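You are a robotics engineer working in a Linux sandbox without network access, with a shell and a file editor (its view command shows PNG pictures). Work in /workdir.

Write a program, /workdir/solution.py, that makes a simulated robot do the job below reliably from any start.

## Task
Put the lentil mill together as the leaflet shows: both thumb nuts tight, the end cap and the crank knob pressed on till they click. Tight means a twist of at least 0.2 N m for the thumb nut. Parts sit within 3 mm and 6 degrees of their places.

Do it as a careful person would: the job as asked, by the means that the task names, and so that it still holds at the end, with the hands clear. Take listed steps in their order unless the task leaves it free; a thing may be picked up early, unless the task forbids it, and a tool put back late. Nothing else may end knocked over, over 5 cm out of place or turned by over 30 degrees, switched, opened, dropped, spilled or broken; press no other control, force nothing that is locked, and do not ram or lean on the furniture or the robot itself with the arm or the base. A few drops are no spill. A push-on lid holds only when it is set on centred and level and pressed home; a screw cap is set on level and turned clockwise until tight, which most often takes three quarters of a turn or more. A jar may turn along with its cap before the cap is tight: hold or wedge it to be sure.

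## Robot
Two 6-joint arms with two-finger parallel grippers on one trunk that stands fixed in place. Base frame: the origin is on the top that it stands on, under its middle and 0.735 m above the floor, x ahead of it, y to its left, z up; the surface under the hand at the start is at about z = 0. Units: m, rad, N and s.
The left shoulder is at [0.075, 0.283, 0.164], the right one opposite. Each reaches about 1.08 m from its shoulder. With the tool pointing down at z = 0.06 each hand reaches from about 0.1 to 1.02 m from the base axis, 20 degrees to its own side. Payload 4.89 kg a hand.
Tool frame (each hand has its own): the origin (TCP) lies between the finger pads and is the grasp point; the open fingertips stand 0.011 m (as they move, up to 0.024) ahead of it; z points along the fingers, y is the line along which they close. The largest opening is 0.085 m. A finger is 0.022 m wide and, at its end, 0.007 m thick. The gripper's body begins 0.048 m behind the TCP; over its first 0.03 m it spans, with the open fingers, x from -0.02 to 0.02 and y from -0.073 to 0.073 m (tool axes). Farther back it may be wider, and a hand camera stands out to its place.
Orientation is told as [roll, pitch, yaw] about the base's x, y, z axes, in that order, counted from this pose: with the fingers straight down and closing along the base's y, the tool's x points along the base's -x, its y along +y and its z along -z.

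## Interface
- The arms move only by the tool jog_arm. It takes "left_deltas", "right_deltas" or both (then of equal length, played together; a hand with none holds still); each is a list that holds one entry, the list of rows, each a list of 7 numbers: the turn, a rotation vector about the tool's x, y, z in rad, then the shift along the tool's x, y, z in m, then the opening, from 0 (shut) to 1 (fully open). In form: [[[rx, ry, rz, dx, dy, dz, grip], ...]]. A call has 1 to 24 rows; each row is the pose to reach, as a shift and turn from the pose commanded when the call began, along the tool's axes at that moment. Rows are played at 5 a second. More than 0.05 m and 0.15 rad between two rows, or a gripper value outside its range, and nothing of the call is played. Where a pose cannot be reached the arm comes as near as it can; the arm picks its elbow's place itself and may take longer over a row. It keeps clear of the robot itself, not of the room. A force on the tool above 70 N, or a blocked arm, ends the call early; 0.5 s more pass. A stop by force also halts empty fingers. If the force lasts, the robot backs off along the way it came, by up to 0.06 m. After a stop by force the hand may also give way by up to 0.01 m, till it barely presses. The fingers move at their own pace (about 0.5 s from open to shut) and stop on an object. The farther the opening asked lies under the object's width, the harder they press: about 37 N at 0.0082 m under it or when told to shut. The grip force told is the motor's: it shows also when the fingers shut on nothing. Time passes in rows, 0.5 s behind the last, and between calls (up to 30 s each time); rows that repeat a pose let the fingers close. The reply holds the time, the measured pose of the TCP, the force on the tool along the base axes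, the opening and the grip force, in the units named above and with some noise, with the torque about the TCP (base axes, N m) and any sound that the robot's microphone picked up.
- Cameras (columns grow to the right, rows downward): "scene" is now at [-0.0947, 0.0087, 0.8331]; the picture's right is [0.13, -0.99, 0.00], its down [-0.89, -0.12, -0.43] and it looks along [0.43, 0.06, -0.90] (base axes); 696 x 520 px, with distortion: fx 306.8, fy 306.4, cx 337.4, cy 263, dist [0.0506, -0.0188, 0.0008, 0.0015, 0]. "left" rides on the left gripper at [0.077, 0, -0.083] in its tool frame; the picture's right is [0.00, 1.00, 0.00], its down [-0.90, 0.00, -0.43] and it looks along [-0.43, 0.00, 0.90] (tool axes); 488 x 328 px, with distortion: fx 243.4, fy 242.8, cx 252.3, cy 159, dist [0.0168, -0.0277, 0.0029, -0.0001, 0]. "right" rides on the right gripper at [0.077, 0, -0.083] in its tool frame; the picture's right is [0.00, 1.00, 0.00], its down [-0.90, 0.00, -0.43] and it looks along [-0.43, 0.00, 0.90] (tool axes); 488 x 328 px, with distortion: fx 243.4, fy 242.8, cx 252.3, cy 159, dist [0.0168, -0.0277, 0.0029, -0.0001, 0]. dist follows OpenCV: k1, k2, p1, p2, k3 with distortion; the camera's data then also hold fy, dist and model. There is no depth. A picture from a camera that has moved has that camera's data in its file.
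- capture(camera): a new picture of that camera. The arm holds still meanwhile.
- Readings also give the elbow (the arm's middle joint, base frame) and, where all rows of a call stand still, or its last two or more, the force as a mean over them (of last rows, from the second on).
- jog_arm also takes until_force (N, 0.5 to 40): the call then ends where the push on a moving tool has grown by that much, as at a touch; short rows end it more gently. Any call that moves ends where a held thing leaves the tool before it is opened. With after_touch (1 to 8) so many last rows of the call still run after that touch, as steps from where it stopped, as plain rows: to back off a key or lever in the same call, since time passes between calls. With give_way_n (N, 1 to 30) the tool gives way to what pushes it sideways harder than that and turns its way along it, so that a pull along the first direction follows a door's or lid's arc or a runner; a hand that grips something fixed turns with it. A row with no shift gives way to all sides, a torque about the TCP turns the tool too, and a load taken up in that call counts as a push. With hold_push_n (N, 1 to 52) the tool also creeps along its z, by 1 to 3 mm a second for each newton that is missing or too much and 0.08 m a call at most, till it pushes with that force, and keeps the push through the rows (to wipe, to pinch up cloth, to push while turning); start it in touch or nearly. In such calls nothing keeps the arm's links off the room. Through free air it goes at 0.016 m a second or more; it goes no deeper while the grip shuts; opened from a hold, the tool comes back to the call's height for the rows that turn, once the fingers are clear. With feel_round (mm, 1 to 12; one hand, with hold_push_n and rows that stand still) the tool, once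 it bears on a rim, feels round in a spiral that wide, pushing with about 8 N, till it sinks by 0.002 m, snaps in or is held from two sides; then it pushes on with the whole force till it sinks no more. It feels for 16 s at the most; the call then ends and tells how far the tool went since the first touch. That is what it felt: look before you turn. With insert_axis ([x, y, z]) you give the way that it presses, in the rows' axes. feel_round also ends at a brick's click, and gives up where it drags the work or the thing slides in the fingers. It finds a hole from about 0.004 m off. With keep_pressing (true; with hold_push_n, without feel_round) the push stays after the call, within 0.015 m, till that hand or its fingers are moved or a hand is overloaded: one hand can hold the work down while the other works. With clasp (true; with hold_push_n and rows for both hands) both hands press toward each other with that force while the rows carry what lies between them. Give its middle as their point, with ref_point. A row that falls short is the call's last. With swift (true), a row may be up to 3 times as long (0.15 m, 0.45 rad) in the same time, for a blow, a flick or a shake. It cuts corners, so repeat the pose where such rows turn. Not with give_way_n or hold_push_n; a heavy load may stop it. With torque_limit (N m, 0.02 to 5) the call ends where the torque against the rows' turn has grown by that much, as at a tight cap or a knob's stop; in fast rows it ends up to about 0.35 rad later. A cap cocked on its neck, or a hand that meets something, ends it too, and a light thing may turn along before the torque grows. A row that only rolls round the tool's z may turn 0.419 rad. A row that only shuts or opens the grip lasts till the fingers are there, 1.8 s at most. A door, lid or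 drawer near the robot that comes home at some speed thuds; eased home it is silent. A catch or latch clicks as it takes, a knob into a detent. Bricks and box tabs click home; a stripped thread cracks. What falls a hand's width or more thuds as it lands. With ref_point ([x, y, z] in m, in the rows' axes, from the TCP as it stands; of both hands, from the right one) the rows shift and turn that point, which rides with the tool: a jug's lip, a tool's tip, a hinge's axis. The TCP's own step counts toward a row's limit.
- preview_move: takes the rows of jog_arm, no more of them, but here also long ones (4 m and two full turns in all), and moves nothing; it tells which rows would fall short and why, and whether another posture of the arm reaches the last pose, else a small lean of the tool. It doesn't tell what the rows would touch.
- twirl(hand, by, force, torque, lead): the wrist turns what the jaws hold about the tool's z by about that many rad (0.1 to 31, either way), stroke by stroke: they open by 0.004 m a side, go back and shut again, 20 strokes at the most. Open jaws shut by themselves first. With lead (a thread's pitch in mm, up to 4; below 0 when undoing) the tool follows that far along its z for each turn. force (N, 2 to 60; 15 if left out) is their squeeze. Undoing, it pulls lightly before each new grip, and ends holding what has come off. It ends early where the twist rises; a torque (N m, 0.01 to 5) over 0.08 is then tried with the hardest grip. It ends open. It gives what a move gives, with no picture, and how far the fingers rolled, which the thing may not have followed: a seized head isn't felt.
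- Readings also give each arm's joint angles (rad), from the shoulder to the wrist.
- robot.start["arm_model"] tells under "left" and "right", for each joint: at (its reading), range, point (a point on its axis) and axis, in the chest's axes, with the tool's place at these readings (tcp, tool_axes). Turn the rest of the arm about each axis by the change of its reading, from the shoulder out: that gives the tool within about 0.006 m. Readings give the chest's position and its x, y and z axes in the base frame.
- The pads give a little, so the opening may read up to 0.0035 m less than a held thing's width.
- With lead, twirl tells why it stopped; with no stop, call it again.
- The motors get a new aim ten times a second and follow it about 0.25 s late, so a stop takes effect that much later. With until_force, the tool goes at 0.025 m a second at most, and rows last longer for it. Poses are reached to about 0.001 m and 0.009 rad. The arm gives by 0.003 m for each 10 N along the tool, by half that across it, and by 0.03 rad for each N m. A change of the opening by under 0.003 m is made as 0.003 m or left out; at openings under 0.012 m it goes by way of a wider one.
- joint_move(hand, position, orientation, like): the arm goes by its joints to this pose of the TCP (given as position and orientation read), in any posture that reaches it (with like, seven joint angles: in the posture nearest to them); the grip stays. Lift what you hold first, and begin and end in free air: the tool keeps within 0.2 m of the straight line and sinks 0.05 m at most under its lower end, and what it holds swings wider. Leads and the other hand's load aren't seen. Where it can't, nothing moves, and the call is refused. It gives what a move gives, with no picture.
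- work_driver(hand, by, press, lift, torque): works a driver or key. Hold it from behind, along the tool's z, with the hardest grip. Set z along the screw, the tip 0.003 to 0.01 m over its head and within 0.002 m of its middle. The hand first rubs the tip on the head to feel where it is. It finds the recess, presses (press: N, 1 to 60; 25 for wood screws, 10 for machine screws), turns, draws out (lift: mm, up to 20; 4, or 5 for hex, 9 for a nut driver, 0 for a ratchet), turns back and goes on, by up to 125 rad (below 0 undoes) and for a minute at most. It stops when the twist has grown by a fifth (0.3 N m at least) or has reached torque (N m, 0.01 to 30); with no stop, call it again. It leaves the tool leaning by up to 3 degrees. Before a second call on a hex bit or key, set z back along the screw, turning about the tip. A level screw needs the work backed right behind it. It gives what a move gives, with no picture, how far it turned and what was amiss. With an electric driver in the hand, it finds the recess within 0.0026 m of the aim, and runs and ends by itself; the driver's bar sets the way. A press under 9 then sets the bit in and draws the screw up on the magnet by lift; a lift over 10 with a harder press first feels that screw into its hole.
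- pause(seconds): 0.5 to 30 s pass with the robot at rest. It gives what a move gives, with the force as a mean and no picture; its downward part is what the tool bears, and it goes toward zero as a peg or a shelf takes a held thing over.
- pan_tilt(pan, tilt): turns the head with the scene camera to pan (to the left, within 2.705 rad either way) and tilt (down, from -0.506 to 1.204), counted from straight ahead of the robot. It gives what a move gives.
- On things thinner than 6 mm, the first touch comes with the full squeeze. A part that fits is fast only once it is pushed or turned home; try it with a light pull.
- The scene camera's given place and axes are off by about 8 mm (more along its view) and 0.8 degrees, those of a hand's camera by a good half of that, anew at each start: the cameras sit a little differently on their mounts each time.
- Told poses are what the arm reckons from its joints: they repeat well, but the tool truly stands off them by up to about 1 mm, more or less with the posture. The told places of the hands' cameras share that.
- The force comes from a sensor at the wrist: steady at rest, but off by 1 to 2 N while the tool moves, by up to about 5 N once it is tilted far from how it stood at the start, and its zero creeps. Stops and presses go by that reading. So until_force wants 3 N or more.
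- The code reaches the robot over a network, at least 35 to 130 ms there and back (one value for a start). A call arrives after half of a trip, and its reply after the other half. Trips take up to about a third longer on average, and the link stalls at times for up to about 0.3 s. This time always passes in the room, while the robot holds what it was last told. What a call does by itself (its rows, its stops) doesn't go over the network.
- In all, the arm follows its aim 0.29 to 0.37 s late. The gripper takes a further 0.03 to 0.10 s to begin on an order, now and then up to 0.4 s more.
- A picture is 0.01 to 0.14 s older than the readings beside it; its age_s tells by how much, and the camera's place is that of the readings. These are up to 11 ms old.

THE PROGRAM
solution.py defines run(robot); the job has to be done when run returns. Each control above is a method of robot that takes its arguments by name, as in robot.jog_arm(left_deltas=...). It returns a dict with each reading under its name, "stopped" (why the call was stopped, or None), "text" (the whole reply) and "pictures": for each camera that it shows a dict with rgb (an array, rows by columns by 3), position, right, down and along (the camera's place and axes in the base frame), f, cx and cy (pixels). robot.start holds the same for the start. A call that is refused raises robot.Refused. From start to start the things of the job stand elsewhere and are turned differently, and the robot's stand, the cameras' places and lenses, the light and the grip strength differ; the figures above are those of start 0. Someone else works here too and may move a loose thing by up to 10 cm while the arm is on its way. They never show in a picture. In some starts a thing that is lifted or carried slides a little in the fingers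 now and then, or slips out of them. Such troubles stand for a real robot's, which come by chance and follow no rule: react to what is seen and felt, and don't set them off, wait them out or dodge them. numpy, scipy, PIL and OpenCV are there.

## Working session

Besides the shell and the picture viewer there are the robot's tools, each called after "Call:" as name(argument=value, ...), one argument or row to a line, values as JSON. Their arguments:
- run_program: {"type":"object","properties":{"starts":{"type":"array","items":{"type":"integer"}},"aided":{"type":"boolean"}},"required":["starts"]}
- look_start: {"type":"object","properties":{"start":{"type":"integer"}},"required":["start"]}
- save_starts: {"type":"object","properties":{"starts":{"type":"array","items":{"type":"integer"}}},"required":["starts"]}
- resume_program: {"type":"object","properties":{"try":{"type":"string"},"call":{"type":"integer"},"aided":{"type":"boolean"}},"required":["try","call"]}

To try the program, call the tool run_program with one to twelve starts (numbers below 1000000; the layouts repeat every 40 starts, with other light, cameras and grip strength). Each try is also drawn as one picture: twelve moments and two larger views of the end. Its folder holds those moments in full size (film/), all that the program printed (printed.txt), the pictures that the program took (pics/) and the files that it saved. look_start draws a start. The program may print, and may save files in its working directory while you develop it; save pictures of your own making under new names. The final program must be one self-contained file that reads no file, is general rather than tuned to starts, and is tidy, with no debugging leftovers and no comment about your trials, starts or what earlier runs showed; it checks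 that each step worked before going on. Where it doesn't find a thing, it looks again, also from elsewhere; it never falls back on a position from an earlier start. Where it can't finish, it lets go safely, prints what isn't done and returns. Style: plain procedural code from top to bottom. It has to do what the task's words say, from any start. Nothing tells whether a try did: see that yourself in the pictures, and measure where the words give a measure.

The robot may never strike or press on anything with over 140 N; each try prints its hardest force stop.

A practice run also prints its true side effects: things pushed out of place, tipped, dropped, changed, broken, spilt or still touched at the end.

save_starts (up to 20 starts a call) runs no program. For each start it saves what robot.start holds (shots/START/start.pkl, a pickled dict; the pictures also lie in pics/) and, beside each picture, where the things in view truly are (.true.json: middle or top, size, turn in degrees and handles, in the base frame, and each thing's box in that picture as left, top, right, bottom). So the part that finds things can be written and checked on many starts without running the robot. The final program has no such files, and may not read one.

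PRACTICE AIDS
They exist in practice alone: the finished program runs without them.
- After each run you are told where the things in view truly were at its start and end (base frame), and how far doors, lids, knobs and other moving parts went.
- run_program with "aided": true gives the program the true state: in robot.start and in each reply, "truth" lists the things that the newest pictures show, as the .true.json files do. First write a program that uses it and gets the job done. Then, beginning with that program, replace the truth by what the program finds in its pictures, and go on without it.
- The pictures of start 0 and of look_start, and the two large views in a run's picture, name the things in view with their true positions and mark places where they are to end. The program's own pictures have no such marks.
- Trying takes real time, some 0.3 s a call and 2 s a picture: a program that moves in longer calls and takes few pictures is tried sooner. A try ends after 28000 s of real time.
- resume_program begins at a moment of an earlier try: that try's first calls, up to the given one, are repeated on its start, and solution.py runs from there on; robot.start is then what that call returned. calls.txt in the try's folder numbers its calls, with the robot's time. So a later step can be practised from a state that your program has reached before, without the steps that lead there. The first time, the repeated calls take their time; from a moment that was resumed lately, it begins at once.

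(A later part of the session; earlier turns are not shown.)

```bash
cd /workdir && cat dev/20_arm.py dev/25_world.py dev/30_move.py
```

```text
# ---------------------------------------------------------------------------------------------
# The arms: kinematics and clearance. The left arm is the mirror image of the right one.
# ---------------------------------------------------------------------------------------------

SHOULDER = np.array([0.06, -0.42, 0.164])
UPPER_ARM, FOREARM, WRIST, SIDE_STEP, HAND_LENGTH = 0.425, 0.392, 0.1, 0.134, 0.242
JOINT_LOW = np.array([-2.0, -1.5, 0.35, -1.0, 0.25, -2.95])
JOINT_HIGH = np.array([2.0, 1.8, 2.8, 4.6, 2.85, 2.95])
MIRROR = np.diag([1.0, -1.0, 1.0, 1.0])
FULL_OPENING = 0.085


def mirrored(hand, poses):
    return MIRROR @ poses @ MIRROR if hand == "left" else poses


def link_frames(hand, joints):
    """The frames of turret, upper arm, forearm, wrist and tool for rows of joint angles."""
    turret = shift(*SHOULDER) @ turn("z", joints[:, 0])
    upper = turret @ turn("y", joints[:, 1])
    fore = upper @ shift(z=UPPER_ARM) @ turn("y", joints[:, 2])
    wrist = fore @ shift(0, SIDE_STEP, FOREARM) @ turn("y", -joints[:, 3])
    tool = (wrist @ shift(x=WRIST) @ turn("x", math.pi / 2 - joints[:, 4]) @ DOWN
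            @ turn("z", joints[:, 5]) @ shift(z=HAND_LENGTH))
    return [mirrored(hand, frame) for frame in (turret, upper, fore, wrist, tool)]


def joints_for(hand, poses):
    """Joint angles (elbow up, wrist unflipped) for tool poses, and which of them are in range."""
    poses = mirrored(hand, poses)
    centre = poses[:, :3, 3] - HAND_LENGTH * poses[:, :3, 2] - SHOULDER
    radius = np.maximum(np.hypot(centre[:, 0], centre[:, 1]), 1e-6)
    pan = np.arctan2(centre[:, 1], centre[:, 0]) - np.arcsin(np.minimum(1, SIDE_STEP / radius))
    local = turn("z", -pan) @ poses @ DOWN
    pitch = np.arctan2(local[:, 0, 2], local[:, 2, 2])
    sway = np.arcsin(np.clip(-local[:, 1, 2], -1, 1))
    spin = -np.arctan2(local[:, 1, 0], local[:, 1, 1])
    out = np.sqrt(np.maximum(radius ** 2 - SIDE_STEP ** 2, 0)) - WRIST * np.cos(pitch)
    up = centre[:, 2] + WRIST * np.sin(pitch)
    bend = (out ** 2 + up ** 2 - UPPER_ARM ** 2 - FOREARM ** 2) / (2 * UPPER_ARM * FOREARM)
    elbow = np.arccos(np.clip(bend, -1, 1))
    lift = np.arctan2(out, up) - np.arctan2(FOREARM * np.sin(elbow), UPPER_ARM + FOREARM * np.cos(elbow))
    joints = np.stack([pan, lift, elbow, lift + elbow - pitch, math.pi / 2 - sway, spin], axis=1)
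    fits = (radius > SIDE_STEP + 0.02) & np.all((joints > JOINT_LOW) & (joints < JOINT_HIGH), axis=1)
    return joints, fits


def beads(start, end, radius, count):
    """A row of spheres (x, y, z, radius), given in mm."""
    return np.c_[np.linspace(start, end, count), np.full(count, radius)] * MM


# Spheres round the turret, the upper arm, the forearm, the wrist and the last joint.
LINK_SPHERES = [
    np.vstack([beads((0, 0, -140), (0, 0, -140), 78, 1), beads((0, 0, -90), (0, 0, 25), 66, 4),
               beads((0, 60, 0), (0, 160, 0), 68, 3)]),
    np.vstack([beads((0, 138, 70), (0, 138, 360), 58, 7), beads((0, 155, 425), (0, 0, 425), 68, 4)]),
    np.vstack([beads((0, 7, 70), (0, 7, 340), 46, 8), beads((0, -20, 392), (0, 60, 392), 46, 3)]),
    beads((-25, 0, 0), (50, 0, 0), 46, 3),
    beads((0, 0, -265), (0, 0, -165), 45, 4),
]
MAST_SPHERES = np.vstack([beads((0, 0, 30), (0, 0, 30), 58, 1), beads((65, 0, 95), (-70, 0, 95), 42, 4),
                          beads((5, 0, 130), (-110, 0, 800), 34, 20), beads((-110, 0, 830), (-110, 0, 830), 90, 1)])


def fingertip(opening):
    """How far the fingertips stand ahead of the tool's origin at this opening."""
    swing = 0.0377 - (FULL_OPENING - opening) / 2
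    return math.sqrt(0.0572 ** 2 - swing ** 2) - 0.0325


def hand_spheres(opening):
    """Spheres round the gripper and its camera, in the tool's frame."""
    pad, tip = opening / 2 / MM, fingertip(opening) / MM
    shut = 1 - opening / FULL_OPENING
    finger = [beads((x, pad + 3.5, tip - 3.5), (x, pad + 3.5, tip - 31), 3.6, 5) for x in (-7.5, 0, 7.5)]
    finger += [beads((-11, pad + y, tip), (11, pad + y, tip), 0, 2) for y in (0, 7)]
    finger += [beads((x, pad + 8, tip - 12), (x, pad + 8, tip - 36), 6.5, 3) for x in (-5, 5)]
    finger += [beads((x, pad + 10, tip - 50), (x, 16, -64), 11, 4) for x in (-8, 8)]
    finger += [beads((0, pad + 22, tip - 52), (0, 58 - 6 * shut, -82 + 20 * shut), 12, 4)]
    finger = np.vstack(finger)
    body = [beads((0, -18, -68), (0, 18, -68), 21, 3), beads((0, -24, -92), (0, 24, -92), 22, 2),
            beads((0, 0, -128), (0, 0, -128), 42, 1), beads((24, -12, -110), (24, 12, -110), 16, 2),
            beads((-42, -8, -100), (-42, 8, -100), 22, 2), beads((80, -9, -98), (80, 9, -98), 19, 2),
            beads((45, 0, -118), (62, 0, -108), 11, 2)]
    return np.vstack([finger, finger * [1, -1, 1, 1], *body])


def placed(frames, spheres):
    """The spheres as they lie for each of the frames."""
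    centres = spheres[:, :3] @ frames[:, :3, :3].transpose(0, 2, 1) + frames[:, None, :3, 3]
    return np.concatenate([centres, np.broadcast_to(spheres[:, 3:], centres.shape[:2] + (1,))], axis=2)


def arm_spheres(hand, joints):
    side = [1, -1 if hand == "left" else 1, 1, 1]
    return [placed(frame, spheres * side) for frame, spheres in zip(link_frames(hand, joints), LINK_SPHERES)]


def sphere_gap(first, second):
    """The least gap between two sets of spheres, for each row of the first."""
    a, b = first[..., :3], second[..., :3]
    square = (a * a).sum(-1)[:, :, None] + (b * b).sum(-1)[:, None, :] - 2 * a @ b.transpose(0, 2, 1)
    return (np.sqrt(np.maximum(square, 0)) - first[:, :, None, 3] - second[:, None, :, 3]).min(axis=(1, 2))


def robot_gap(hand, joints, poses):
    """How far the arm stays from itself, from the mast and from the other arm."""
    turret, upper, fore, wrist, last = arm_spheres(hand, joints)
    gripper = placed(poses, hand_spheres(FULL_OPENING)[COARSE_HAND])
    far_end = np.concatenate([wrist, last, gripper], axis=1)
    other = other_hand(hand)
    others = [*arm_spheres(other, joint_angles(other)[None]),
              placed(tool_pose(other)[None], hand_spheres(FULL_OPENING)[COARSE_HAND])]
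    moving = np.concatenate([upper, fore, far_end], axis=1)
    return np.min([sphere_gap(far_end, np.concatenate([turret, upper], axis=1)) - 0.024,
                   sphere_gap(gripper, fore) - 0.028,
                   sphere_gap(moving, MAST_SPHERES[None]),
                   sphere_gap(moving, np.concatenate(others, axis=1)) - 0.03], axis=0)


COARSE_HAND = hand_spheres(FULL_OPENING)[:, 3] > 0.005


# ---------------------------------------------------------------------------------------------
# Clearance from the room and from the things on the table
# ---------------------------------------------------------------------------------------------

def bound_gap(points, half, is_round):
    """The distance of points from a box or an upright cylinder that is centred on the origin."""
    if is_round:
        outside = np.stack([np.hypot(points[..., 0], points[..., 1]) - half[0], np.abs(points[..., 2]) - half[2]], -1)
    else:
        outside = np.abs(points) - half
    return np.linalg.norm(np.maximum(outside, 0), axis=-1) + np.minimum(outside.max(axis=-1), 0)


def thing_gap(spheres, name, pose):
    """The least gap between each row of spheres and one thing, told exactly up to 5 cm."""
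    shape = model_of(name)
    points = apply(inverse(pose), spheres[..., :3])
    near = np.linalg.norm(points - shape.middle, axis=-1) - spheres[..., 3] < shape.radius + 0.05
    gap = np.full(near.shape, 0.05)
    if near.any():
        points, radii = points[near], spheres[..., 3][near]
        gaps = []
        for bound, planes in zip(shape.bounds, np.split(shape.planes, shape.plane_starts[1:])):
            rough = bound_gap(points - bound[0], *bound[1:]) - radii
            close = rough < (0.05 if len(planes) < 9 else 0.006)
            exact = (points[close] @ planes[:, :3].T + planes[:, 3]).max(axis=1) - radii[close]
            rough[close] = np.maximum(rough[close], exact)
            gaps.append(rough)
        gap[near] = np.min(gaps, axis=0)
    return gap.min(axis=1)


def room_gap(spheres, skip=()):
    """The least gap between each row of spheres and the table, the walls and the things."""
    x, y, z, radius = np.moveaxis(spheres, -1, 0)
    gaps = [(np.minimum(z, np.minimum(now.back_wall - x, now.left_wall - y)) - radius).min(axis=1)]
    gaps += [thing_gap(spheres, name, pose) for name, pose in now.things.items() if name not in skip]
    return np.min(gaps, axis=0)


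def load_spheres(name):
    """Points all over a part, as spheres without a radius."""
    shape = model_of(name)
    points = shape.points[::max(1, len(shape.points) // 120)]
    return np.c_[points, np.zeros(len(points))]


def arm_gap(hand, poses, skip=()):
    """How much room the arm behind the gripper has to spare at each pose; -1 if out of reach."""
    joints, fits = joints_for(hand, poses)
    gap = np.full(len(poses), -1.0)
    if fits.any():
        links = np.concatenate(arm_spheres(hand, joints[fits])[1:], axis=1)
        gap[fits] = np.minimum(robot_gap(hand, joints[fits], poses[fits]), room_gap(links, skip) - 0.01)
    return gap


def hand_gap(poses, opening, skip=()):
    return room_gap(placed(poses, hand_spheres(opening)), skip)


def gap_at(hand, poses):
    """The least gap of the hand and its load at each pose; negative also where the arm cannot go."""
    load = now.load[hand]
    skip = [load.name] if load else []
    gap = hand_gap(poses, load.width if load else now.opening[hand], skip)
    if load:
        gap = np.minimum(gap, room_gap(placed(poses @ load.in_hand, load_spheres(load.name)), skip))
    spare = arm_gap(hand, poses, skip)
    return np.where(spare < 0, np.minimum(spare, gap), gap)


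# ---------------------------------------------------------------------------------------------
# Moving
# ---------------------------------------------------------------------------------------------

def other_hand(hand):
    return "left" if hand == "right" else "right"


def tool_pose(hand):
    pose = shift(*now.reading[hand + "_position"])
    pose[:3, :3] = Rotation.from_euler("xyz", now.reading[hand + "_orientation"]).as_matrix()
    return pose @ DOWN


def joint_angles(hand):
    return np.delete(now.reading[hand + "_joint angles"], 2)


def record(reply):
    now.reading.update(reply)
    for hand, load in now.load.items():
        if load:
            now.things[load.name] = tool_pose(hand) @ load.in_hand
    return reply


def jog(hand, poses, **options):
    """Sends the tool through poses. Rows count from the commanded pose, kept in now.aim."""
    grip = now.opening[hand] / FULL_OPENING
    rows = [[*map(float, step_between(now.aim[hand], pose)), grip] for pose in poses]
    reply = record(now.robot.jog_arm(**{hand + "_deltas": [rows]}, **options))
    now.aim[hand] = tool_pose(hand) if reply["stopped"] else poses[-1]
    return reply


def follow(hand, path, speed=1.0):
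    """Moves along a finely spaced path, starting and stopping softly."""
    steps = np.array([step_between(a, b) for a, b in zip(path, path[1:])])
    joint_steps = np.abs(np.diff(joints_for(hand, path)[0], axis=0)).max(axis=1)
    cost = np.max([np.linalg.norm(steps[:, 3:], axis=1) / 0.04, np.linalg.norm(steps[:, :3], axis=1) / 0.12,
                   np.minimum(joint_steps, 0.3) / 0.2], axis=0) / speed
    clock = np.r_[0, np.cumsum(cost + 1e-9)]
    legs = math.ceil(clock[-1] / 19)
    for leg in range(legs):
        span = clock[-1] / legs
        count = math.ceil(span) + 2
        pace = np.minimum(1, np.minimum(np.arange(1, count + 1), np.arange(count, 0, -1)) / 2.0)
        moments = span * (leg + np.cumsum(pace) / pace.sum())
        where = np.interp(moments, clock, np.arange(len(clock)))
        whole = np.minimum(where.astype(int), len(steps) - 1)
        poses = [path[k] @ nudge(steps[k] * share) for k, share in zip(whole, where - whole)]
        reply = jog(hand, poses + poses[-1:])
        if reply["stopped"]:
            raise Failed(f"the {hand} arm was {reply['stopped']}")
    error = step_between(now.aim[hand], tool_pose(hand))
    log("err", error*1000)
    if np.linalg.norm(error[3:]) > 0.008:
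        now.aim[hand] = tool_pose(hand)
        raise Failed(f"the {hand} arm fell short")
    now.aim[hand] = now.aim[hand] @ nudge(0.3 * error)


def go_straight(hand, goal, speed=1.0):
    follow(hand, straight(now.aim[hand], goal), speed)


def by_joints(hand, start, end):
    """The tool's poses while all joints run evenly from one pose to the other."""
    first, last = joints_for(hand, np.array([start, end]))[0]
    count = max(1, math.ceil(np.abs(last - first).max() / 0.035))
    return link_frames(hand, np.linspace(first, last, count + 1))[-1]


def raised(pose, height):
    return shift(z=max(0.0, height - pose[2, 3])) @ pose


def routes(hand, start, goal):
    """Ways from start to goal, the plain ones first."""
    yield straight(start, goal)
    yield by_joints(hand, start, goal)
    for back in (0.0, 0.04):
        leave, arrive = start @ shift(z=-back), goal @ shift(z=-back)
        for height in (0.08, 0.13, 0.18, 0.23, 0.28, 0.34):
            up, over = raised(leave, height), raised(arrive, height)
            for middle in (by_joints(hand, up, over), straight(up, over)):
                yield np.concatenate([straight(start, leave), straight(leave, up), middle,
                                      straight(over, arrive), straight(arrive, goal)])
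    chance = np.random.default_rng(0)
    for _ in range(120):
        leave, arrive = [raised(pose @ shift(z=-chance.uniform(0, 0.08)), chance.uniform(0.03, 0.3))
                         for pose in (start, goal)]
        joints = joints_for(hand, np.array([leave, arrive]))[0]
        mix = chance.uniform(0, 1, 6)
        via = link_frames(hand, (mix * joints[0] + (1 - mix) * joints[1] + chance.normal(0, 0.3, 6))[None])[-1][0]
        via = raised(via, 0.15)
        yield np.concatenate([straight(start, leave), by_joints(hand, leave, via), by_joints(hand, via, arrive),
                              straight(arrive, goal)])


def is_clear(hand, path, ends):
    """Whether a path keeps its distance; near its ends it need only be as clear as they are."""
    joints, fits = joints_for(hand, path)
    if not fits[2:].all() or np.abs(np.diff(joints, axis=0)).max() > 0.3:
        return False
    way = np.r_[0, np.cumsum(np.abs(np.diff(joints, axis=0)).max(axis=1))]
    need = np.minimum(ends[0] - 0.002 + 0.08 * np.maximum(0, way - 0.1),
                      ends[1] - 0.002 + 0.08 * np.maximum(0, way[-1] - way - 0.1))
    need = np.minimum(need, 0.018)
    return all((gap_at(hand, path[k::5]) >= need[k::5]).all() for k in (0, 2, 4, 1, 3) if k < len(path))


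def way_to(hand, goal):
    """A path to the pose that touches nothing, with its speed, or None."""
    start = tool_pose(hand)
    ends = gap_at(hand, np.array([start, goal]))
    for path in routes(hand, start, goal):
        if is_clear(hand, path, ends):
            return path, 0.8 if now.load[hand] else 1.0
    return None


def travel(hand, goal):
    way = way_to(hand, goal)
    if not way:
        raise Failed(f"there is no clear way for the {hand} arm")
    follow(hand, *way)


def park(hand):
    """Takes an arm out to its own side, clear of the mill."""
    travel(hand, mirrored(hand, shift(0.42, -0.42, 0.33) @ DOWN))
```

```bash
cd /workdir && cat dev/40_see.py dev/45_look.py
```

```text
# ---------------------------------------------------------------------------------------------
# Seeing: matching the models' edges to pictures
# ---------------------------------------------------------------------------------------------

# A hand camera in its tool's frame: x along the picture's rows, y down its columns, z ahead.
CAMERA = shift(0.0766, 0, -0.0835) @ turn("y", -0.4445) @ turn("z", math.pi / 2)


def make_view(camera, picture):
    told = np.eye(4)
    told[:3] = np.array([picture[key] for key in ("right", "down", "along", "position")]).T
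    colour = picture["rgb"].astype(np.float32)
    smooth = cv2.GaussianBlur(colour, (0, 0), 0.7)
    view = SimpleNamespace(
        camera=camera, told=told, colour=colour, lens=picture["dist"], size=np.array(colour.shape[1::-1]),
        focal=np.array([picture["f"], picture["fy"]]), centre=np.array([picture["cx"], picture["cy"]]),
        slopes=[cv2.Sobel(smooth, cv2.CV_32F, *order, scale=1 / 8) for order in ((1, 0), (0, 1))],
        light=cv2.GaussianBlur(colour.mean(axis=2), (0, 0), 2) + 25, fingers=np.zeros((0, 4)), edge_maps=None)
    if camera in HANDS:
        spheres = hand_spheres(max(0.0, now.reading[camera + "_gripper_width"]))
        view.fingers = spheres[(spheres[:, 2] > -0.07) & (spheres[:, 3] > 0)]
        view.tool = told @ inverse(CAMERA)
    return view


def take_view(camera):
    return make_view(camera, record(now.robot.capture(camera=camera))["pictures"][camera])


def camera_pose(view):
    return view.told @ now.mount[view.camera]


def to_pixels(view, points):
    """Where points, given in the camera's frame, show in the picture."""
    k1, k2, p1, p2 = view.lens[:4]
    x, y = np.moveaxis(points[..., :2] / np.maximum(points[..., 2:], 1e-3), -1, 0)
    square = np.minimum(x * x + y * y, 2.4)
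    grow = 1 + k1 * square + k2 * square ** 2
    return np.stack([x * grow + 2 * p1 * x * y + p2 * (square + 2 * x * x),
                     y * grow + p1 * (square + 2 * y * y) + 2 * p2 * x * y], axis=-1) * view.focal + view.centre


def sample(image, pixels, method=cv2.INTER_LINEAR):
    pixels = pixels.astype(np.float32)
    return cv2.remap(image, pixels[..., 0], pixels[..., 1], method, borderMode=cv2.BORDER_REPLICATE)


def behind_solids(shape, points, eye):
    """Which points the shape hides from the eye; all are given in the shape's frame."""
    depth = points @ shape.planes[:, :3].T + shape.planes[:, 3] + 0.3 * MM
    slope = (eye - points) @ shape.planes[:, :3].T + 1e-12
    crossing = -depth / slope
    enter = np.maximum.reduceat(np.where(slope < 0, crossing, 0), shape.plane_starts, axis=1)
    leave = np.minimum.reduceat(np.where(slope > 0, crossing, 1), shape.plane_starts, axis=1)
    return (np.maximum(enter, 0) < np.minimum(leave, 1)).any(axis=1)


def in_sight(view, points):
    """Which points, given in the camera's frame, are in the picture and not behind the fingers."""
    pixels = to_pixels(view, points)
    seen = np.all((pixels > 3) & (pixels < view.size - 4), axis=1) & (points[:, 2] > 0.02)
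    if len(view.fingers):
        centres = apply(inverse(CAMERA @ now.mount[view.camera]), view.fingers[:, :3])
        distance = np.linalg.norm(points, axis=1, keepdims=True)
        towards = (points / distance) @ centres.T
        along = np.minimum(towards, distance)
        miss = (centres ** 2).sum(axis=1) - 2 * along * towards + along ** 2
        seen &= (miss > (view.fingers[:, 3] + 0.9 * MM) ** 2).all(axis=1)
    return seen


def behind_things(points, eye, skip):
    """Which points, given in the base frame, other known things hide from the eye."""
    hidden = np.zeros(len(points), bool)
    middle = points.mean(axis=0)
    spread = np.linalg.norm(points - middle, axis=1).max()
    for name, pose in now.things.items():
        shape = model_of(name)
        offset = apply(pose, shape.middle) - middle
        ray = unit(eye - middle)
        if name not in skip and np.linalg.norm(offset - max(0, offset @ ray) * ray) < shape.radius + spread:
            local = inverse(pose)
            hidden |= behind_solids(shape, apply(local, points), apply(local, eye))
    return hidden


def outline(view, shape, pose, skip=None):
    """The numbers of a shape's edge points that show when it has this pose in the camera's frame.

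    Other things hide points too, but for those named in skip; with None they are left out of it.
    """
    eye = inverse(pose)[:3, 3]
    faces = [((eye - shape.points) * normals).sum(axis=1) > 0 for normals in (shape.first, shape.second)]
    shown = np.flatnonzero(np.where(shape.sharp, faces[0] | faces[1], faces[0] ^ faces[1]))
    shown = shown[in_sight(view, apply(pose, shape.points[shown]))]
    shown = shown[~behind_solids(shape, shape.points[shown], eye)]
    if skip is not None and len(shown):
        camera = camera_pose(view)
        shown = shown[~behind_things(apply(camera @ pose, shape.points[shown]), camera[:3, 3], skip)]
    return shown


def drawn(view, shape, pose, shown):
    """The pixels of edge points, the edges' normals there, and their lengths in pixels."""
    points = shape.points[shown]
    pixels = to_pixels(view, apply(pose, points))
    run = to_pixels(view, apply(pose, points + shape.tangents[shown] * shape.lengths[shown, None])) - pixels
    return pixels, unit(run[:, ::-1] * [1, -1]), np.linalg.norm(run, axis=1)


def edge_strength(view, pixels, normals):
    """How clear an edge with these normals is at the pixels, from 0 to 1, and its plain slope."""
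    across, down = (sample(slope, pixels, cv2.INTER_CUBIC) for slope in view.slopes)
    nx, ny = normals[:, None, None, 0], normals[:, None, None, 1]
    slope = np.linalg.norm(across * nx + down * ny, axis=2)
    sideways = np.linalg.norm(across * ny - down * nx, axis=2)
    contrast = np.maximum(0, slope - sideways) / sample(view.light, pixels)
    return contrast ** 2 / (contrast ** 2 + 0.06 ** 2), slope


def find_edges(view, pixels, normals, reach):
    """For each pixel, the best edge within reach along its normal, and how clear that is."""
    offsets = np.arange(-reach - 0.5, reach + 0.6, 0.5)
    clear, slope = edge_strength(view, pixels[:, None] + offsets[:, None] * normals[:, None], normals)
    before, here, after = slope[:, :-2], slope[:, 1:-1], slope[:, 2:]
    merit = ((here >= before) & (here > after)) * clear[:, 1:-1] * np.sqrt(here)
    best = (merit * np.exp(-1.5 * (offsets[1:-1] / reach) ** 2)).argmax(axis=1)
    pick = np.arange(len(pixels)), best
    fine = 0.25 * (after - before)[pick] / np.maximum(1e-3, (2 * here - before - after)[pick])
    found = pixels + (offsets[1:-1][best] + np.clip(fine, -0.25, 0.25))[:, None] * normals
    return found, clear[:, 1:-1][pick] * (merit[pick] > 0)


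def fit_edges(sightings, spread, reaches, skip=None):
    """Finds the values that bring the models' edges onto the pictures' edges.

    sightings(values) lists (view, shape, pose in that camera's frame); the values are expected
    within spread of zero. Returns them, the share of the outline that was found, and how
    uncertain each value still is.
    """
    spread = np.asarray(spread, float)
    values, share, doubt = np.zeros(len(spread)), 0.0, spread
    for reach in reaches:
        matches = []
        for view, shape, pose in sightings(values):
            shown = outline(view, shape, pose, skip)
            if len(shown) < 8:
                matches.append(None)
                continue
            pixels, normals, lengths = drawn(view, shape, pose, shown)
            matches.append((shown, normals, np.minimum(lengths, 6), *find_edges(view, pixels, normals, reach)))
        if not any(matches):
            return values, 0.0, spread
        lengths, clear = (np.concatenate([match[k] for match in matches if match]) for k in (2, 4))

        def misses(values):
            return np.concatenate([
                ((to_pixels(view, apply(pose, shape.points[match[0]])) - match[3]) * match[1]).sum(axis=1)
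                for (view, shape, pose), match in zip(sightings(values), matches) if match])

        miss = misses(values)
        jacobian = np.array([misses(values + 0.001 * step) - miss for step in np.diag(spread)]).T / 0.001
        change = np.zeros(len(spread))
        for scale in np.geomspace(reach, max(0.35, reach / 5), 5):
            weight = 0.5 * lengths * clear / (1 + ((miss + jacobian @ change) / scale) ** 2) ** 2
            normal = (jacobian.T * weight) @ jacobian + np.eye(len(spread))
            change = -np.linalg.solve(normal, (jacobian.T * weight) @ miss + values / spread)
        values = values + change * spread
        share = (lengths * clear * np.exp(-(miss + jacobian @ change) ** 2 / 1.0)).sum() / lengths.sum()
        doubt = np.sqrt(np.diag(np.linalg.inv(normal))) * spread
    return values, share, doubt


def moved(shape, pose, step):
    """The pose after a step in the base's axes that turns about the shape's middle."""
    middle = apply(pose, shape.middle)
    return shift(*middle) @ nudge(step) @ shift(*-middle) @ pose


def refine(name, pose, views, spread, reaches=(4, 3, 2, 1.5)):
    """The pose of a thing that suits the views best, and the share of its outline that shows."""
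    shape = model_of(name)
    cameras = [inverse(camera_pose(view)) for view in views]

    def sightings(step):
        trial = moved(shape, pose, step)
        return [(view, shape, camera @ trial) for view, camera in zip(views, cameras)]

    step, share, _ = fit_edges(sightings, spread, reaches, skip=[name])
    return moved(shape, pose, step), share


# ---------------------------------------------------------------------------------------------
# Looking with the hand cameras
# ---------------------------------------------------------------------------------------------

def view_poses(point, azimuths, tilt, distance):
    """Tool poses whose camera looks at a point, leaning back from straight down by tilt."""
    return (shift(*point) @ turn("z", azimuths) @ turn("y", -tilt) @ DOWN @ shift(z=-distance)
            @ turn("z", math.pi / 2) @ inverse(CAMERA))


def look_at(hand, point, distances, tilts, cost_of=None, skip=()):
    """Takes a picture of a point from a free place that is quick to get to and costs little."""
    poses = np.concatenate([view_poses(point, np.radians(np.arange(0, 360, 15)), tilt, distance)
                            for distance in distances for tilt in tilts])
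    eyes = (poses @ CAMERA)[:, :3, 3]
    joints, fits = joints_for(hand, poses)
    cost = 0.3 * np.abs(joints - joint_angles(hand)).max(axis=1) + 3 * np.linalg.norm(eyes - point, axis=1)
    cost += cost_of(unit(eyes - point), joints) if cost_of else 0
    tried = 0
    for k in np.argsort(cost):
        hidden = fits[k] and behind_things(np.array([point]), eyes[k], skip)[0]
        if fits[k] and not hidden and gap_at(hand, poses[k:k + 1])[0] > 0.012 and tried < 4:
            tried += 1
            if way := way_to(hand, poses[k]):
                follow(hand, *way)
                return take_view(hand)
    raise Failed(f"the {hand} camera cannot get a view")


def apart_from(views, point):
    """A cost for viewing directions that is high near those of the given views."""
    taken = [unit(view.told[:3, 3] - point) for view in views]
    return lambda directions, _: sum(8 * np.maximum(0, directions @ other - 0.8) for other in taken)


def calibrate(views):
    """Finds how the hand cameras sit on their mounts, together with the pose of the body."""
    shape, pose, mounts = MODELS["body"], now.things["body"], dict(now.mount)

    def sightings(values):
        body = moved(shape, pose, values[:6])
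        mount = {hand: mounts[hand] @ nudge(values[6 * k + 6:]) for k, hand in enumerate(HANDS)}
        return [(view, shape, inverse(view.told @ mount[view.camera]) @ body) for view in views]

    spread = [1e-4, 1e-4, 0.03, 0.004, 0.004, 3e-4] + [0.008, 0.008, 0.008, 0.004, 0.004, 0.005] * 2
    values, share, _ = fit_edges(sightings, spread, (12, 10, 8, 6, 4, 3, 2, 1.5))
    now.things["body"] = moved(shape, pose, values[:6])
    for k, hand in enumerate(HANDS):
        now.mount[hand] = mounts[hand] @ nudge(values[6 * k + 6:])
    return share


def study_body(hand):
    """Pictures of the body with the wrist turned well apart."""
    top = apply(now.things["body"], [0, 0, 0.06])
    return [look_at(hand, top, [distance, distance + 0.03], [tilt - 0.15, tilt],
                    lambda _, joints: 2 * np.abs(joints[:, 5] - spin), skip=["body"])
            for spin, tilt, distance in ((-1.6, 0.3, 0.2), (0, 0.75, 0.22), (1.6, 0.3, 0.17))]


def settled(name, pose, views):
    """The pose of a loose part in the views, set down level if it rests on the table or a board."""
    pose, share = refine(name, pose, views, [0.1, 0.1, 0.1, 0.003, 0.003, 0.003])
    shape = model_of(name)
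    rests = np.concatenate([alike(name, rest) for rest in rests_of(kind_of(name))])
    rest = rests[(rests[:, 2, :3] @ pose[2, :3]).argmax()]
    fall = Rotation.align_vectors([[0, 0, 1]], [pose[:3, :3] @ rest[2, :3]])[0].as_rotvec()
    level = moved(shape, pose, [*fall, 0, 0, 0])
    low = apply(level, shape.corners)[:, 2].min()
    floor = 0.01 if low > 0.005 else 0.0
    if np.linalg.norm(fall) < 0.03 + 0.001 / shape.radius and abs(low - floor) < 0.003:
        level, level_share = refine(name, shift(z=floor + 0.0003 - low) @ level, views,
                                    [0.002, 0.002, 0.1, 0.002, 0.002, 0.0003], (2, 1.5))
        if level_share > share - 0.04:
            return level, level_share
    return pose, share
```

```bash
cd /workdir && cat dev/50_grasp.py dev/60_handle.py dev/x_lib.py dev/x_m0.py
```

```text
# ---------------------------------------------------------------------------------------------
# Choosing grasps
# ---------------------------------------------------------------------------------------------

APPROACH = 0.045


def jaw_opening(width):
    return min(FULL_OPENING, width + 0.014)


@functools.cache
def grasps_of(kind):
    """All ways to hold a kind of part. A grasp's tool is the tool's pose in the part's frame.

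    Its tilt is the turn about the closing axis from straight down, the camera going up. Its
    cost grows as the pads cover less of the part's sides.
    """
    grasps = []
    for number, spot in enumerate(MODELS[kind].grips):
        u, v = np.meshgrid(*(np.linspace(-half, half, 15) for half in spot.half))
        touches = np.c_[u.ravel(), np.zeros(u.size), v.ravel()]
        tip = fingertip(spot.width)
        spheres = [hand_spheres(spot.width), hand_spheres(jaw_opening(spot.width))]
        for tilt, depth, aside in itertools.product(range(-165, 181, 15), (1, 2.5, 4, 6, 9, 13), (-6, 0, 6)):
            local = turn("y", math.radians(tilt)) @ DOWN @ shift(x=aside * MM, z=depth * MM - tip)
            on_pad = apply(inverse(local), touches)
            on_pad = on_pad[(np.abs(on_pad[:, 0]) < 0.0095) & (on_pad[:, 2] < tip - 0.0005) & (on_pad[:, 2] > tip - 0.03)]
            reach = 3.5 * np.linalg.norm(on_pad.std(axis=0)) if len(on_pad) > 1 else 0
            if reach < 0.004:
                continue
            tools = shift(*spot.centre) @ turn("z", spot.turns) @ local
            free = np.min([thing_gap(placed(tools @ shift(z=-back), spheres[back > 0]), kind, np.eye(4))
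                           for back in (0, 0.001, 0.015)], axis=0) > -0.0008
            cost = 0.012 / min(reach, 0.016) + abs(on_pad[:, 0].mean()) / 0.015 + number
            grasps += [SimpleNamespace(tool=tool, width=spot.width, tilt=tilt, aside=aside, spot=number, cost=cost)
                       for tool in tools[free]]
    return grasps


def clearance_cost(hand, name, poses, widths, leave):
    """What it costs to close or open the hand at these poses; infinite where it does not fit.

    The hand comes and goes along its own axis; with the part it moves by the shift leave.
    """
    cost = np.full(len(poses), np.inf)
    for width in np.unique(widths):
        keep = np.flatnonzero(widths == width)
        least = np.full(len(keep), np.inf)
        for base, back, opening in ((0, 0, width), (0, 0, jaw_opening(width)), (0, 0.015, jaw_opening(width)),
                                    (0, APPROACH, jaw_opening(width)), (0.3, 0, width), (1, 0, width)):
            trial = shift(*base * leave) @ poses[keep] @ shift(z=-back)
            least = np.minimum(least, hand_gap(trial, opening, [name]))
            good = least > 0.0012
            if base == 1 or back == APPROACH or opening == width and base == 0:
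                good[good] = arm_gap(hand, trial[good], [name]) > 0.004
            keep, least = keep[good], least[good]
            if not len(keep):
                break
        cost[keep] = 0.001 / np.minimum(least, 0.004)
    return cost


def posture_cost(hand, poses):
    """Low for a tool that points down with the wrist in the middle of its range."""
    joints, fits = joints_for(hand, poses)
    cost = 0.5 * (1 + poses[:, 2, 2]) + 0.08 * joints[:, 5] ** 2 + 0.3 * (joints[:, 4] - math.pi / 2) ** 2
    return np.where(fits & (poses[:, 2, 2] < 0.1), cost, np.inf)


def choose_grasp(hand, name, pose, goals, leave, grasps):
    """The best of the grasps that takes a part from its pose to one of the goals, or None.

    Returns its cost, the grasp and that goal. The part arrives there against the shift leave.
    """
    tools = np.array([grasp.tool for grasp in grasps])
    widths = np.array([grasp.width for grasp in grasps])
    picks = pose @ tools
    own = np.array([grasp.cost for grasp in grasps]) + posture_cost(hand, picks)
    lowest = placed(picks, hand_spheres(widths.max())[::3])
    usable = np.flatnonzero(np.isfinite(own) & ((lowest[..., 2] - lowest[..., 3]).min(axis=1) > -0.003))
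    if not len(usable):
        return None
    costs = own[usable] + np.array([posture_cost(hand, goal @ tools[usable]) for goal in goals])
    order = np.argsort(costs, axis=None)
    at_pick = np.full(len(grasps), np.nan)
    best = None
    for first in range(0, min(len(order), 30000), 300):
        which, column = np.unravel_index(order[first:first + 300], costs.shape)
        numbers, cost = usable[column], costs[which, column]
        if not np.isfinite(cost[0]) or best and best[0] < cost[0] + 0.7:
            break
        new = np.unique(numbers[np.isnan(at_pick[numbers])])
        at_pick[new] = clearance_cost(hand, name, picks[new], widths[new], np.array([0, 0, 0.04]))
        cost += at_pick[numbers]
        good = np.isfinite(cost)
        cost[good] += clearance_cost(hand, name, goals[which[good]] @ tools[numbers[good]], widths[numbers[good]], leave)
        k = cost.argmin()
        if np.isfinite(cost[k]) and (not best or cost[k] < best[0]):
            best = cost[k], grasps[numbers[k]], goals[which[k]]
    return best


# ---------------------------------------------------------------------------------------------
# Handling parts
# ---------------------------------------------------------------------------------------------

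def set_grip(hand, opening):
    now.opening[hand] = opening
    return jog(hand, [now.aim[hand]])


def feel_to(hand, goal, force, pace=0.002):
    """Goes straight towards a pose, by pace a row, and tells whether a push stopped the hand."""
    path = straight(now.aim[hand], goal, pace)[1:]
    for part in np.array_split(path, math.ceil(len(path) / 24)):
        if jog(hand, part, until_force=force)["stopped"]:
            return True
    return False


def middle_of(name):
    return apply(now.things[name], model_of(name).middle)


def pick(hand, name, grasp):
    now.opening[hand] = jaw_opening(grasp.width)
    travel(hand, now.things[name] @ grasp.tool @ shift(z=-APPROACH))
    before = now.things[name]
    now.views[name].append(take_view(hand))
    now.things[name], share = settled(name, now.things[name], now.views[name])
    log("pregrasp", name, share, step_between(before, now.things[name]) * 1000)
    goal = now.things[name] @ grasp.tool
    go_straight(hand, goal @ shift(z=-0.022))
    if feel_to(hand, goal, 6, 0.004):
        raise Failed(f"the fingers met something on the way to the {name}")
    set_grip(hand, 0.0)
    log("grip", now.reading[hand + "_gripper_width"], now.reading[hand + "_gripper_force"], step_between(goal, tool_pose(hand)) * 1000)
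    if abs(now.reading[hand + "_gripper_width"] + 0.0015 - grasp.width) > 0.004:
        raise Failed(f"the fingers missed the {name}")
    now.load[hand] = SimpleNamespace(name=name, in_hand=inverse(grasp.tool), width=grasp.width)
    go_straight(hand, shift(z=0.04) @ tool_pose(hand), 0.4)


def study_load(hand, views):
    """Finds how the part lies in the hand."""
    load = now.load[hand]
    shape, tool = model_of(load.name), tool_pose(hand)
    cameras = [inverse(camera_pose(view)) @ tool for view in views]

    def in_hand(step):
        pivot = shift(z=fingertip(load.width) - 0.006)
        return pivot @ nudge(step) @ inverse(pivot) @ load.in_hand

    step, share, doubt = fit_edges(
        lambda step: [(view, shape, camera @ in_hand(step)) for view, camera in zip(views, cameras)],
        [0.01, 0.1, 0.03, 0.003, 0.0005, 0.003], (6, 4, 3, 2, 1.5), skip=[load.name])
    log("load", load.name, share, step * 1000, doubt * 1000)
    return in_hand(step), share


def study_mill(views):
    """Corrects the pose of the body, and with it those of the parts on it."""
    body, share = refine("body", now.things["body"], views, [0.002, 0.002, 0.004, 0.001, 0.001, 0.001], (3, 2, 1.5))
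    log("mill", share, step_between(now.things["body"], body) * 1000)
    if share > 0.3:
        for name in now.seated:
            now.things[name] = body @ inverse(now.things["body"]) @ now.things[name]
        now.things["body"] = body


def let_go(hand):
    load = now.load[hand]
    now.load[hand] = None
    set_grip(hand, jaw_opening(load.width))
    go_straight(hand, tool_pose(hand) @ shift(z=-APPROACH), 0.5)


import pickle,time,os
np.set_printoptions(precision=2,suppress=True,linewidth=200,legacy='1.25')
SH=[]; TR={}; CALLS=[0]
NAMES={'mill body':'body','flour drawer':'drawer','mill spindle':'spindle','grinding cone':'cone','grinding ring':'ring','mill hopper':'hopper','spacer sleeve':'sleeve','mill crank':'crank','thumb nut':'nut','spindle end cap':'cap','wooden crank knob':'knob','lentil mill leaflet':'leaflet','mill parts board':'board'}
def log(*a):
    print('[%d %.0fs]'%(CALLS[0],now.reading['clock']),*[('%.4g'%x if isinstance(x,float) else x) for x in a],flush=True)
def from_truth():
    now.things={}; cnt={}
    for i,t in enumerate(TR.values()):
        k=NAMES[t['name']]; cnt[k]=cnt.get(k,0)+1
        now.things[k+' %d'%cnt[k] if k in('nut','board') else k]=shift(*t['centre'])@turn('z',np.radians(t['yaw']))@turn('x',np.radians(t['tilt']) if t['tilt']>40 else 0)@shift(*-MODELS[k].middle)@shift(z=-0.0075 if t['size'][2]==0.025 else 0)
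class Spy:
    """counts calls, keeps pictures and truth"""
    def __init__(s,r): s.r=r; s.start=r.start; s.Refused=r.Refused
    def __getattr__(s,k):
        f=getattr(s.r,k)
        def g(**kw):
            CALLS[0]+=1; r=f(**kw)
            if k=='capture':
                cam=kw['camera']
                SH.append(dict(tag=getattr(now,'tag',''),call=CALLS[0],cam=cam,pic=r['pictures'][cam],truth=r.get('truth'),things=dict(now.things),mount=dict(now.mount),load={h:l and dict(vars(l)) for h,l in now.load.items()},reading={k:v for k,v in now.reading.items() if k not in('pictures','truth','text','arm_model')}))
                pickle.dump(SH[-1],open('shots.pks','ab'))
            elif r.get('stopped') or k!='jog_arm' or len(kw)>1 and set(kw)-{'left_deltas','right_deltas','until_force'} or 'sound' in r['text'] or 'hear' in r['text']:
                print('   <%d %s>'%(CALLS[0],k),' '.join(l for l in r['text'].splitlines() if not any(l.startswith(p) for p in('clock','left_','right_','chest','head','left joints','right joints'))).replace('the force on the tool changed by as much as was asked; the commanded pose now lies on the row\'s line, as far along as the tool got','touch')[:500],flush=True)
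            return r
        return g
def checkpoint(tag):
    d={k:v for k,v in vars(now).items() if k not in('robot','reading')}
    import copy
    d['views']={n:[SimpleNamespace(**{**vars(v),'colour':v.colour.astype('u1'),'slopes':None,'light':None,'edge_maps':None}) for v in vs] for n,vs in now.views.items()}
    pickle.dump((CALLS[0],d),open(f'cp_{tag}.pkl','wb')); log('checkpoint',tag)
def restore(robot,path):
    CALLS[0],d=pickle.load(open(path,'rb')); vars(now).update(d); now.robot=Spy(robot); now.reading=dict(robot.start); now.reading.update(robot.pause(seconds=0.5)); CALLS[0]+=1
    if not hasattr(now,'aim'): now.aim={h:tool_pose(h) for h in HANDS}
    for vs in now.views.values():
        for v in vs:
            v.colour=v.colour.astype('f4'); sm=cv2.GaussianBlur(v.colour,(0,0),0.7)
            v.slopes=[cv2.Sobel(sm, cv2.CV_32F, *order, scale=1 / 8) for order in ((1, 0), (0, 1))]; v.light=cv2.GaussianBlur(v.colour.mean(axis=2), (0, 0), 2) + 25
def force(h): return np.array(now.reading[h+'_force'])
def rel(name): return step_between(now.things['body']@SEATS[name],now.things[name])*1000
def begin(robot):
    now.robot=Spy(robot); now.reading=dict(robot.start); now.opening={h:0.085 for h in HANDS}; now.load={h:None for h in HANDS}
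    now.mount={c:np.eye(4) for c in('left','right','scene')}; now.seated=[]; now.things={}
    def truth(r):
        for t in r.get('truth') or []:
            if 'size' in t: TR[(t['name'],tuple(t['centre']))]=t
    truth(robot.start); from_truth(); ly=now.things['leaflet'][1,3]; now.back_wall=0.76; now.left_wall=round(ly/0.05)*0.05+0.68
    o=round(ly/0.05)*0.05; views=[]
    for h,ys in (('right',(-0.38,-0.13)),('left',(0.38,0.13))):
        now.opening[h]=0.0; now.tag='survey'
        for x,y in ((0.44,ys[1]),(0.44,ys[0]),(0.25,ys[0]),(0.25,ys[1])):
            views.append(look_at(h,(x,y+o,0),[0.32,0.35],[0],lambda _,j:abs(j[:,5]),skip=list(now.things))); truth(SH[-1])
        from_truth(); now.opening[h]=0.085; now.tag='body'
        views+=study_body(h)
        if h=='right': park(h)
    things=now.things; now.things={'body':things['body']}
    log('calib',calibrate([v for v in views if in_sight(v,apply(inverse(v.told)@things['body'],[[0,0,.07]]))[0]]),[step_between(np.eye(4),now.mount[h])*1000 for h in HANDS])
    now.things={**things,**now.things}
    now.things['holder']=shift(*now.things['spindle'][:2,3],0.01)
    now.views={}
    for n in SEATS:
        c=middle_of(n); V=now.views[n]=[v for v in views if in_sight(v,apply(inverse(v.told),[c]))[0]]
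        t=min((t for t in TR.values() if NAMES[t['name']]==kind_of(n)),key=lambda t:np.linalg.norm(t['centre']-c)); best=None; yaw=np.radians(t['yaw'])
        for d in (np.arange(12)*np.pi/6 if 3<t['tilt']<175 else [0]):
            T=shift(*c)@turn('z',d)@turn('x',np.radians(t['tilt']))@turn('z',yaw-d)@shift(*-model_of(n).middle)
            T,s=settled(n,T,V)
            if best is None or s>best[0]: best=s,T
        now.things[n]=best[1]; log(n,len(V),best[0],(middle_of(n)-c)*1000,np.degrees([heading(best[1]),lean(best[1])]),t['yaw'],t['tilt'])
    checkpoint('start')
def fetch(h,n,goal,leave,grasps=None):
    now.tag=n; c=middle_of(n); now.opening[h]=max(now.opening[h],0.05)
    now.views[n].append(look_at(h,c,[0.17,0.2,0.24],[0.5,0.7,0.3],skip=[n,'holder']))
    b=now.things[n]; now.things[n],s=settled(n,b,now.views[n]); log('inspect',n,s,step_between(b,now.things[n])*1000)
    B=now.things['body']
    cost,g,goal=choose_grasp(h,n,now.things[n],alike(n,B@goal),B[:3,:3]@leave,grasps or grasps_of(kind_of(n)))
    log('grasp',cost,g.tilt,g.aside,(g.tool@shift(z=fingertip(g.width)))[:3,3]*1000)
    goal=inverse(B)@goal
    pick(h,n,g)
    study_load(h,[take_view(h)])
    travel(h,B@shift(*leave)@goal@g.tool)
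    v=take_view(h); study_mill([v]); study_load(h,[v])
    return goal,g
def aim(h,pose): return now.things['body']@pose@inverse(now.load[h].in_hand)
def where(h,goal,txt=''): log(txt,'at',step_between(now.things['body']@goal,now.things[now.load[h].name])*1000,'F',force(h),now.reading[h+'_torque'])
```

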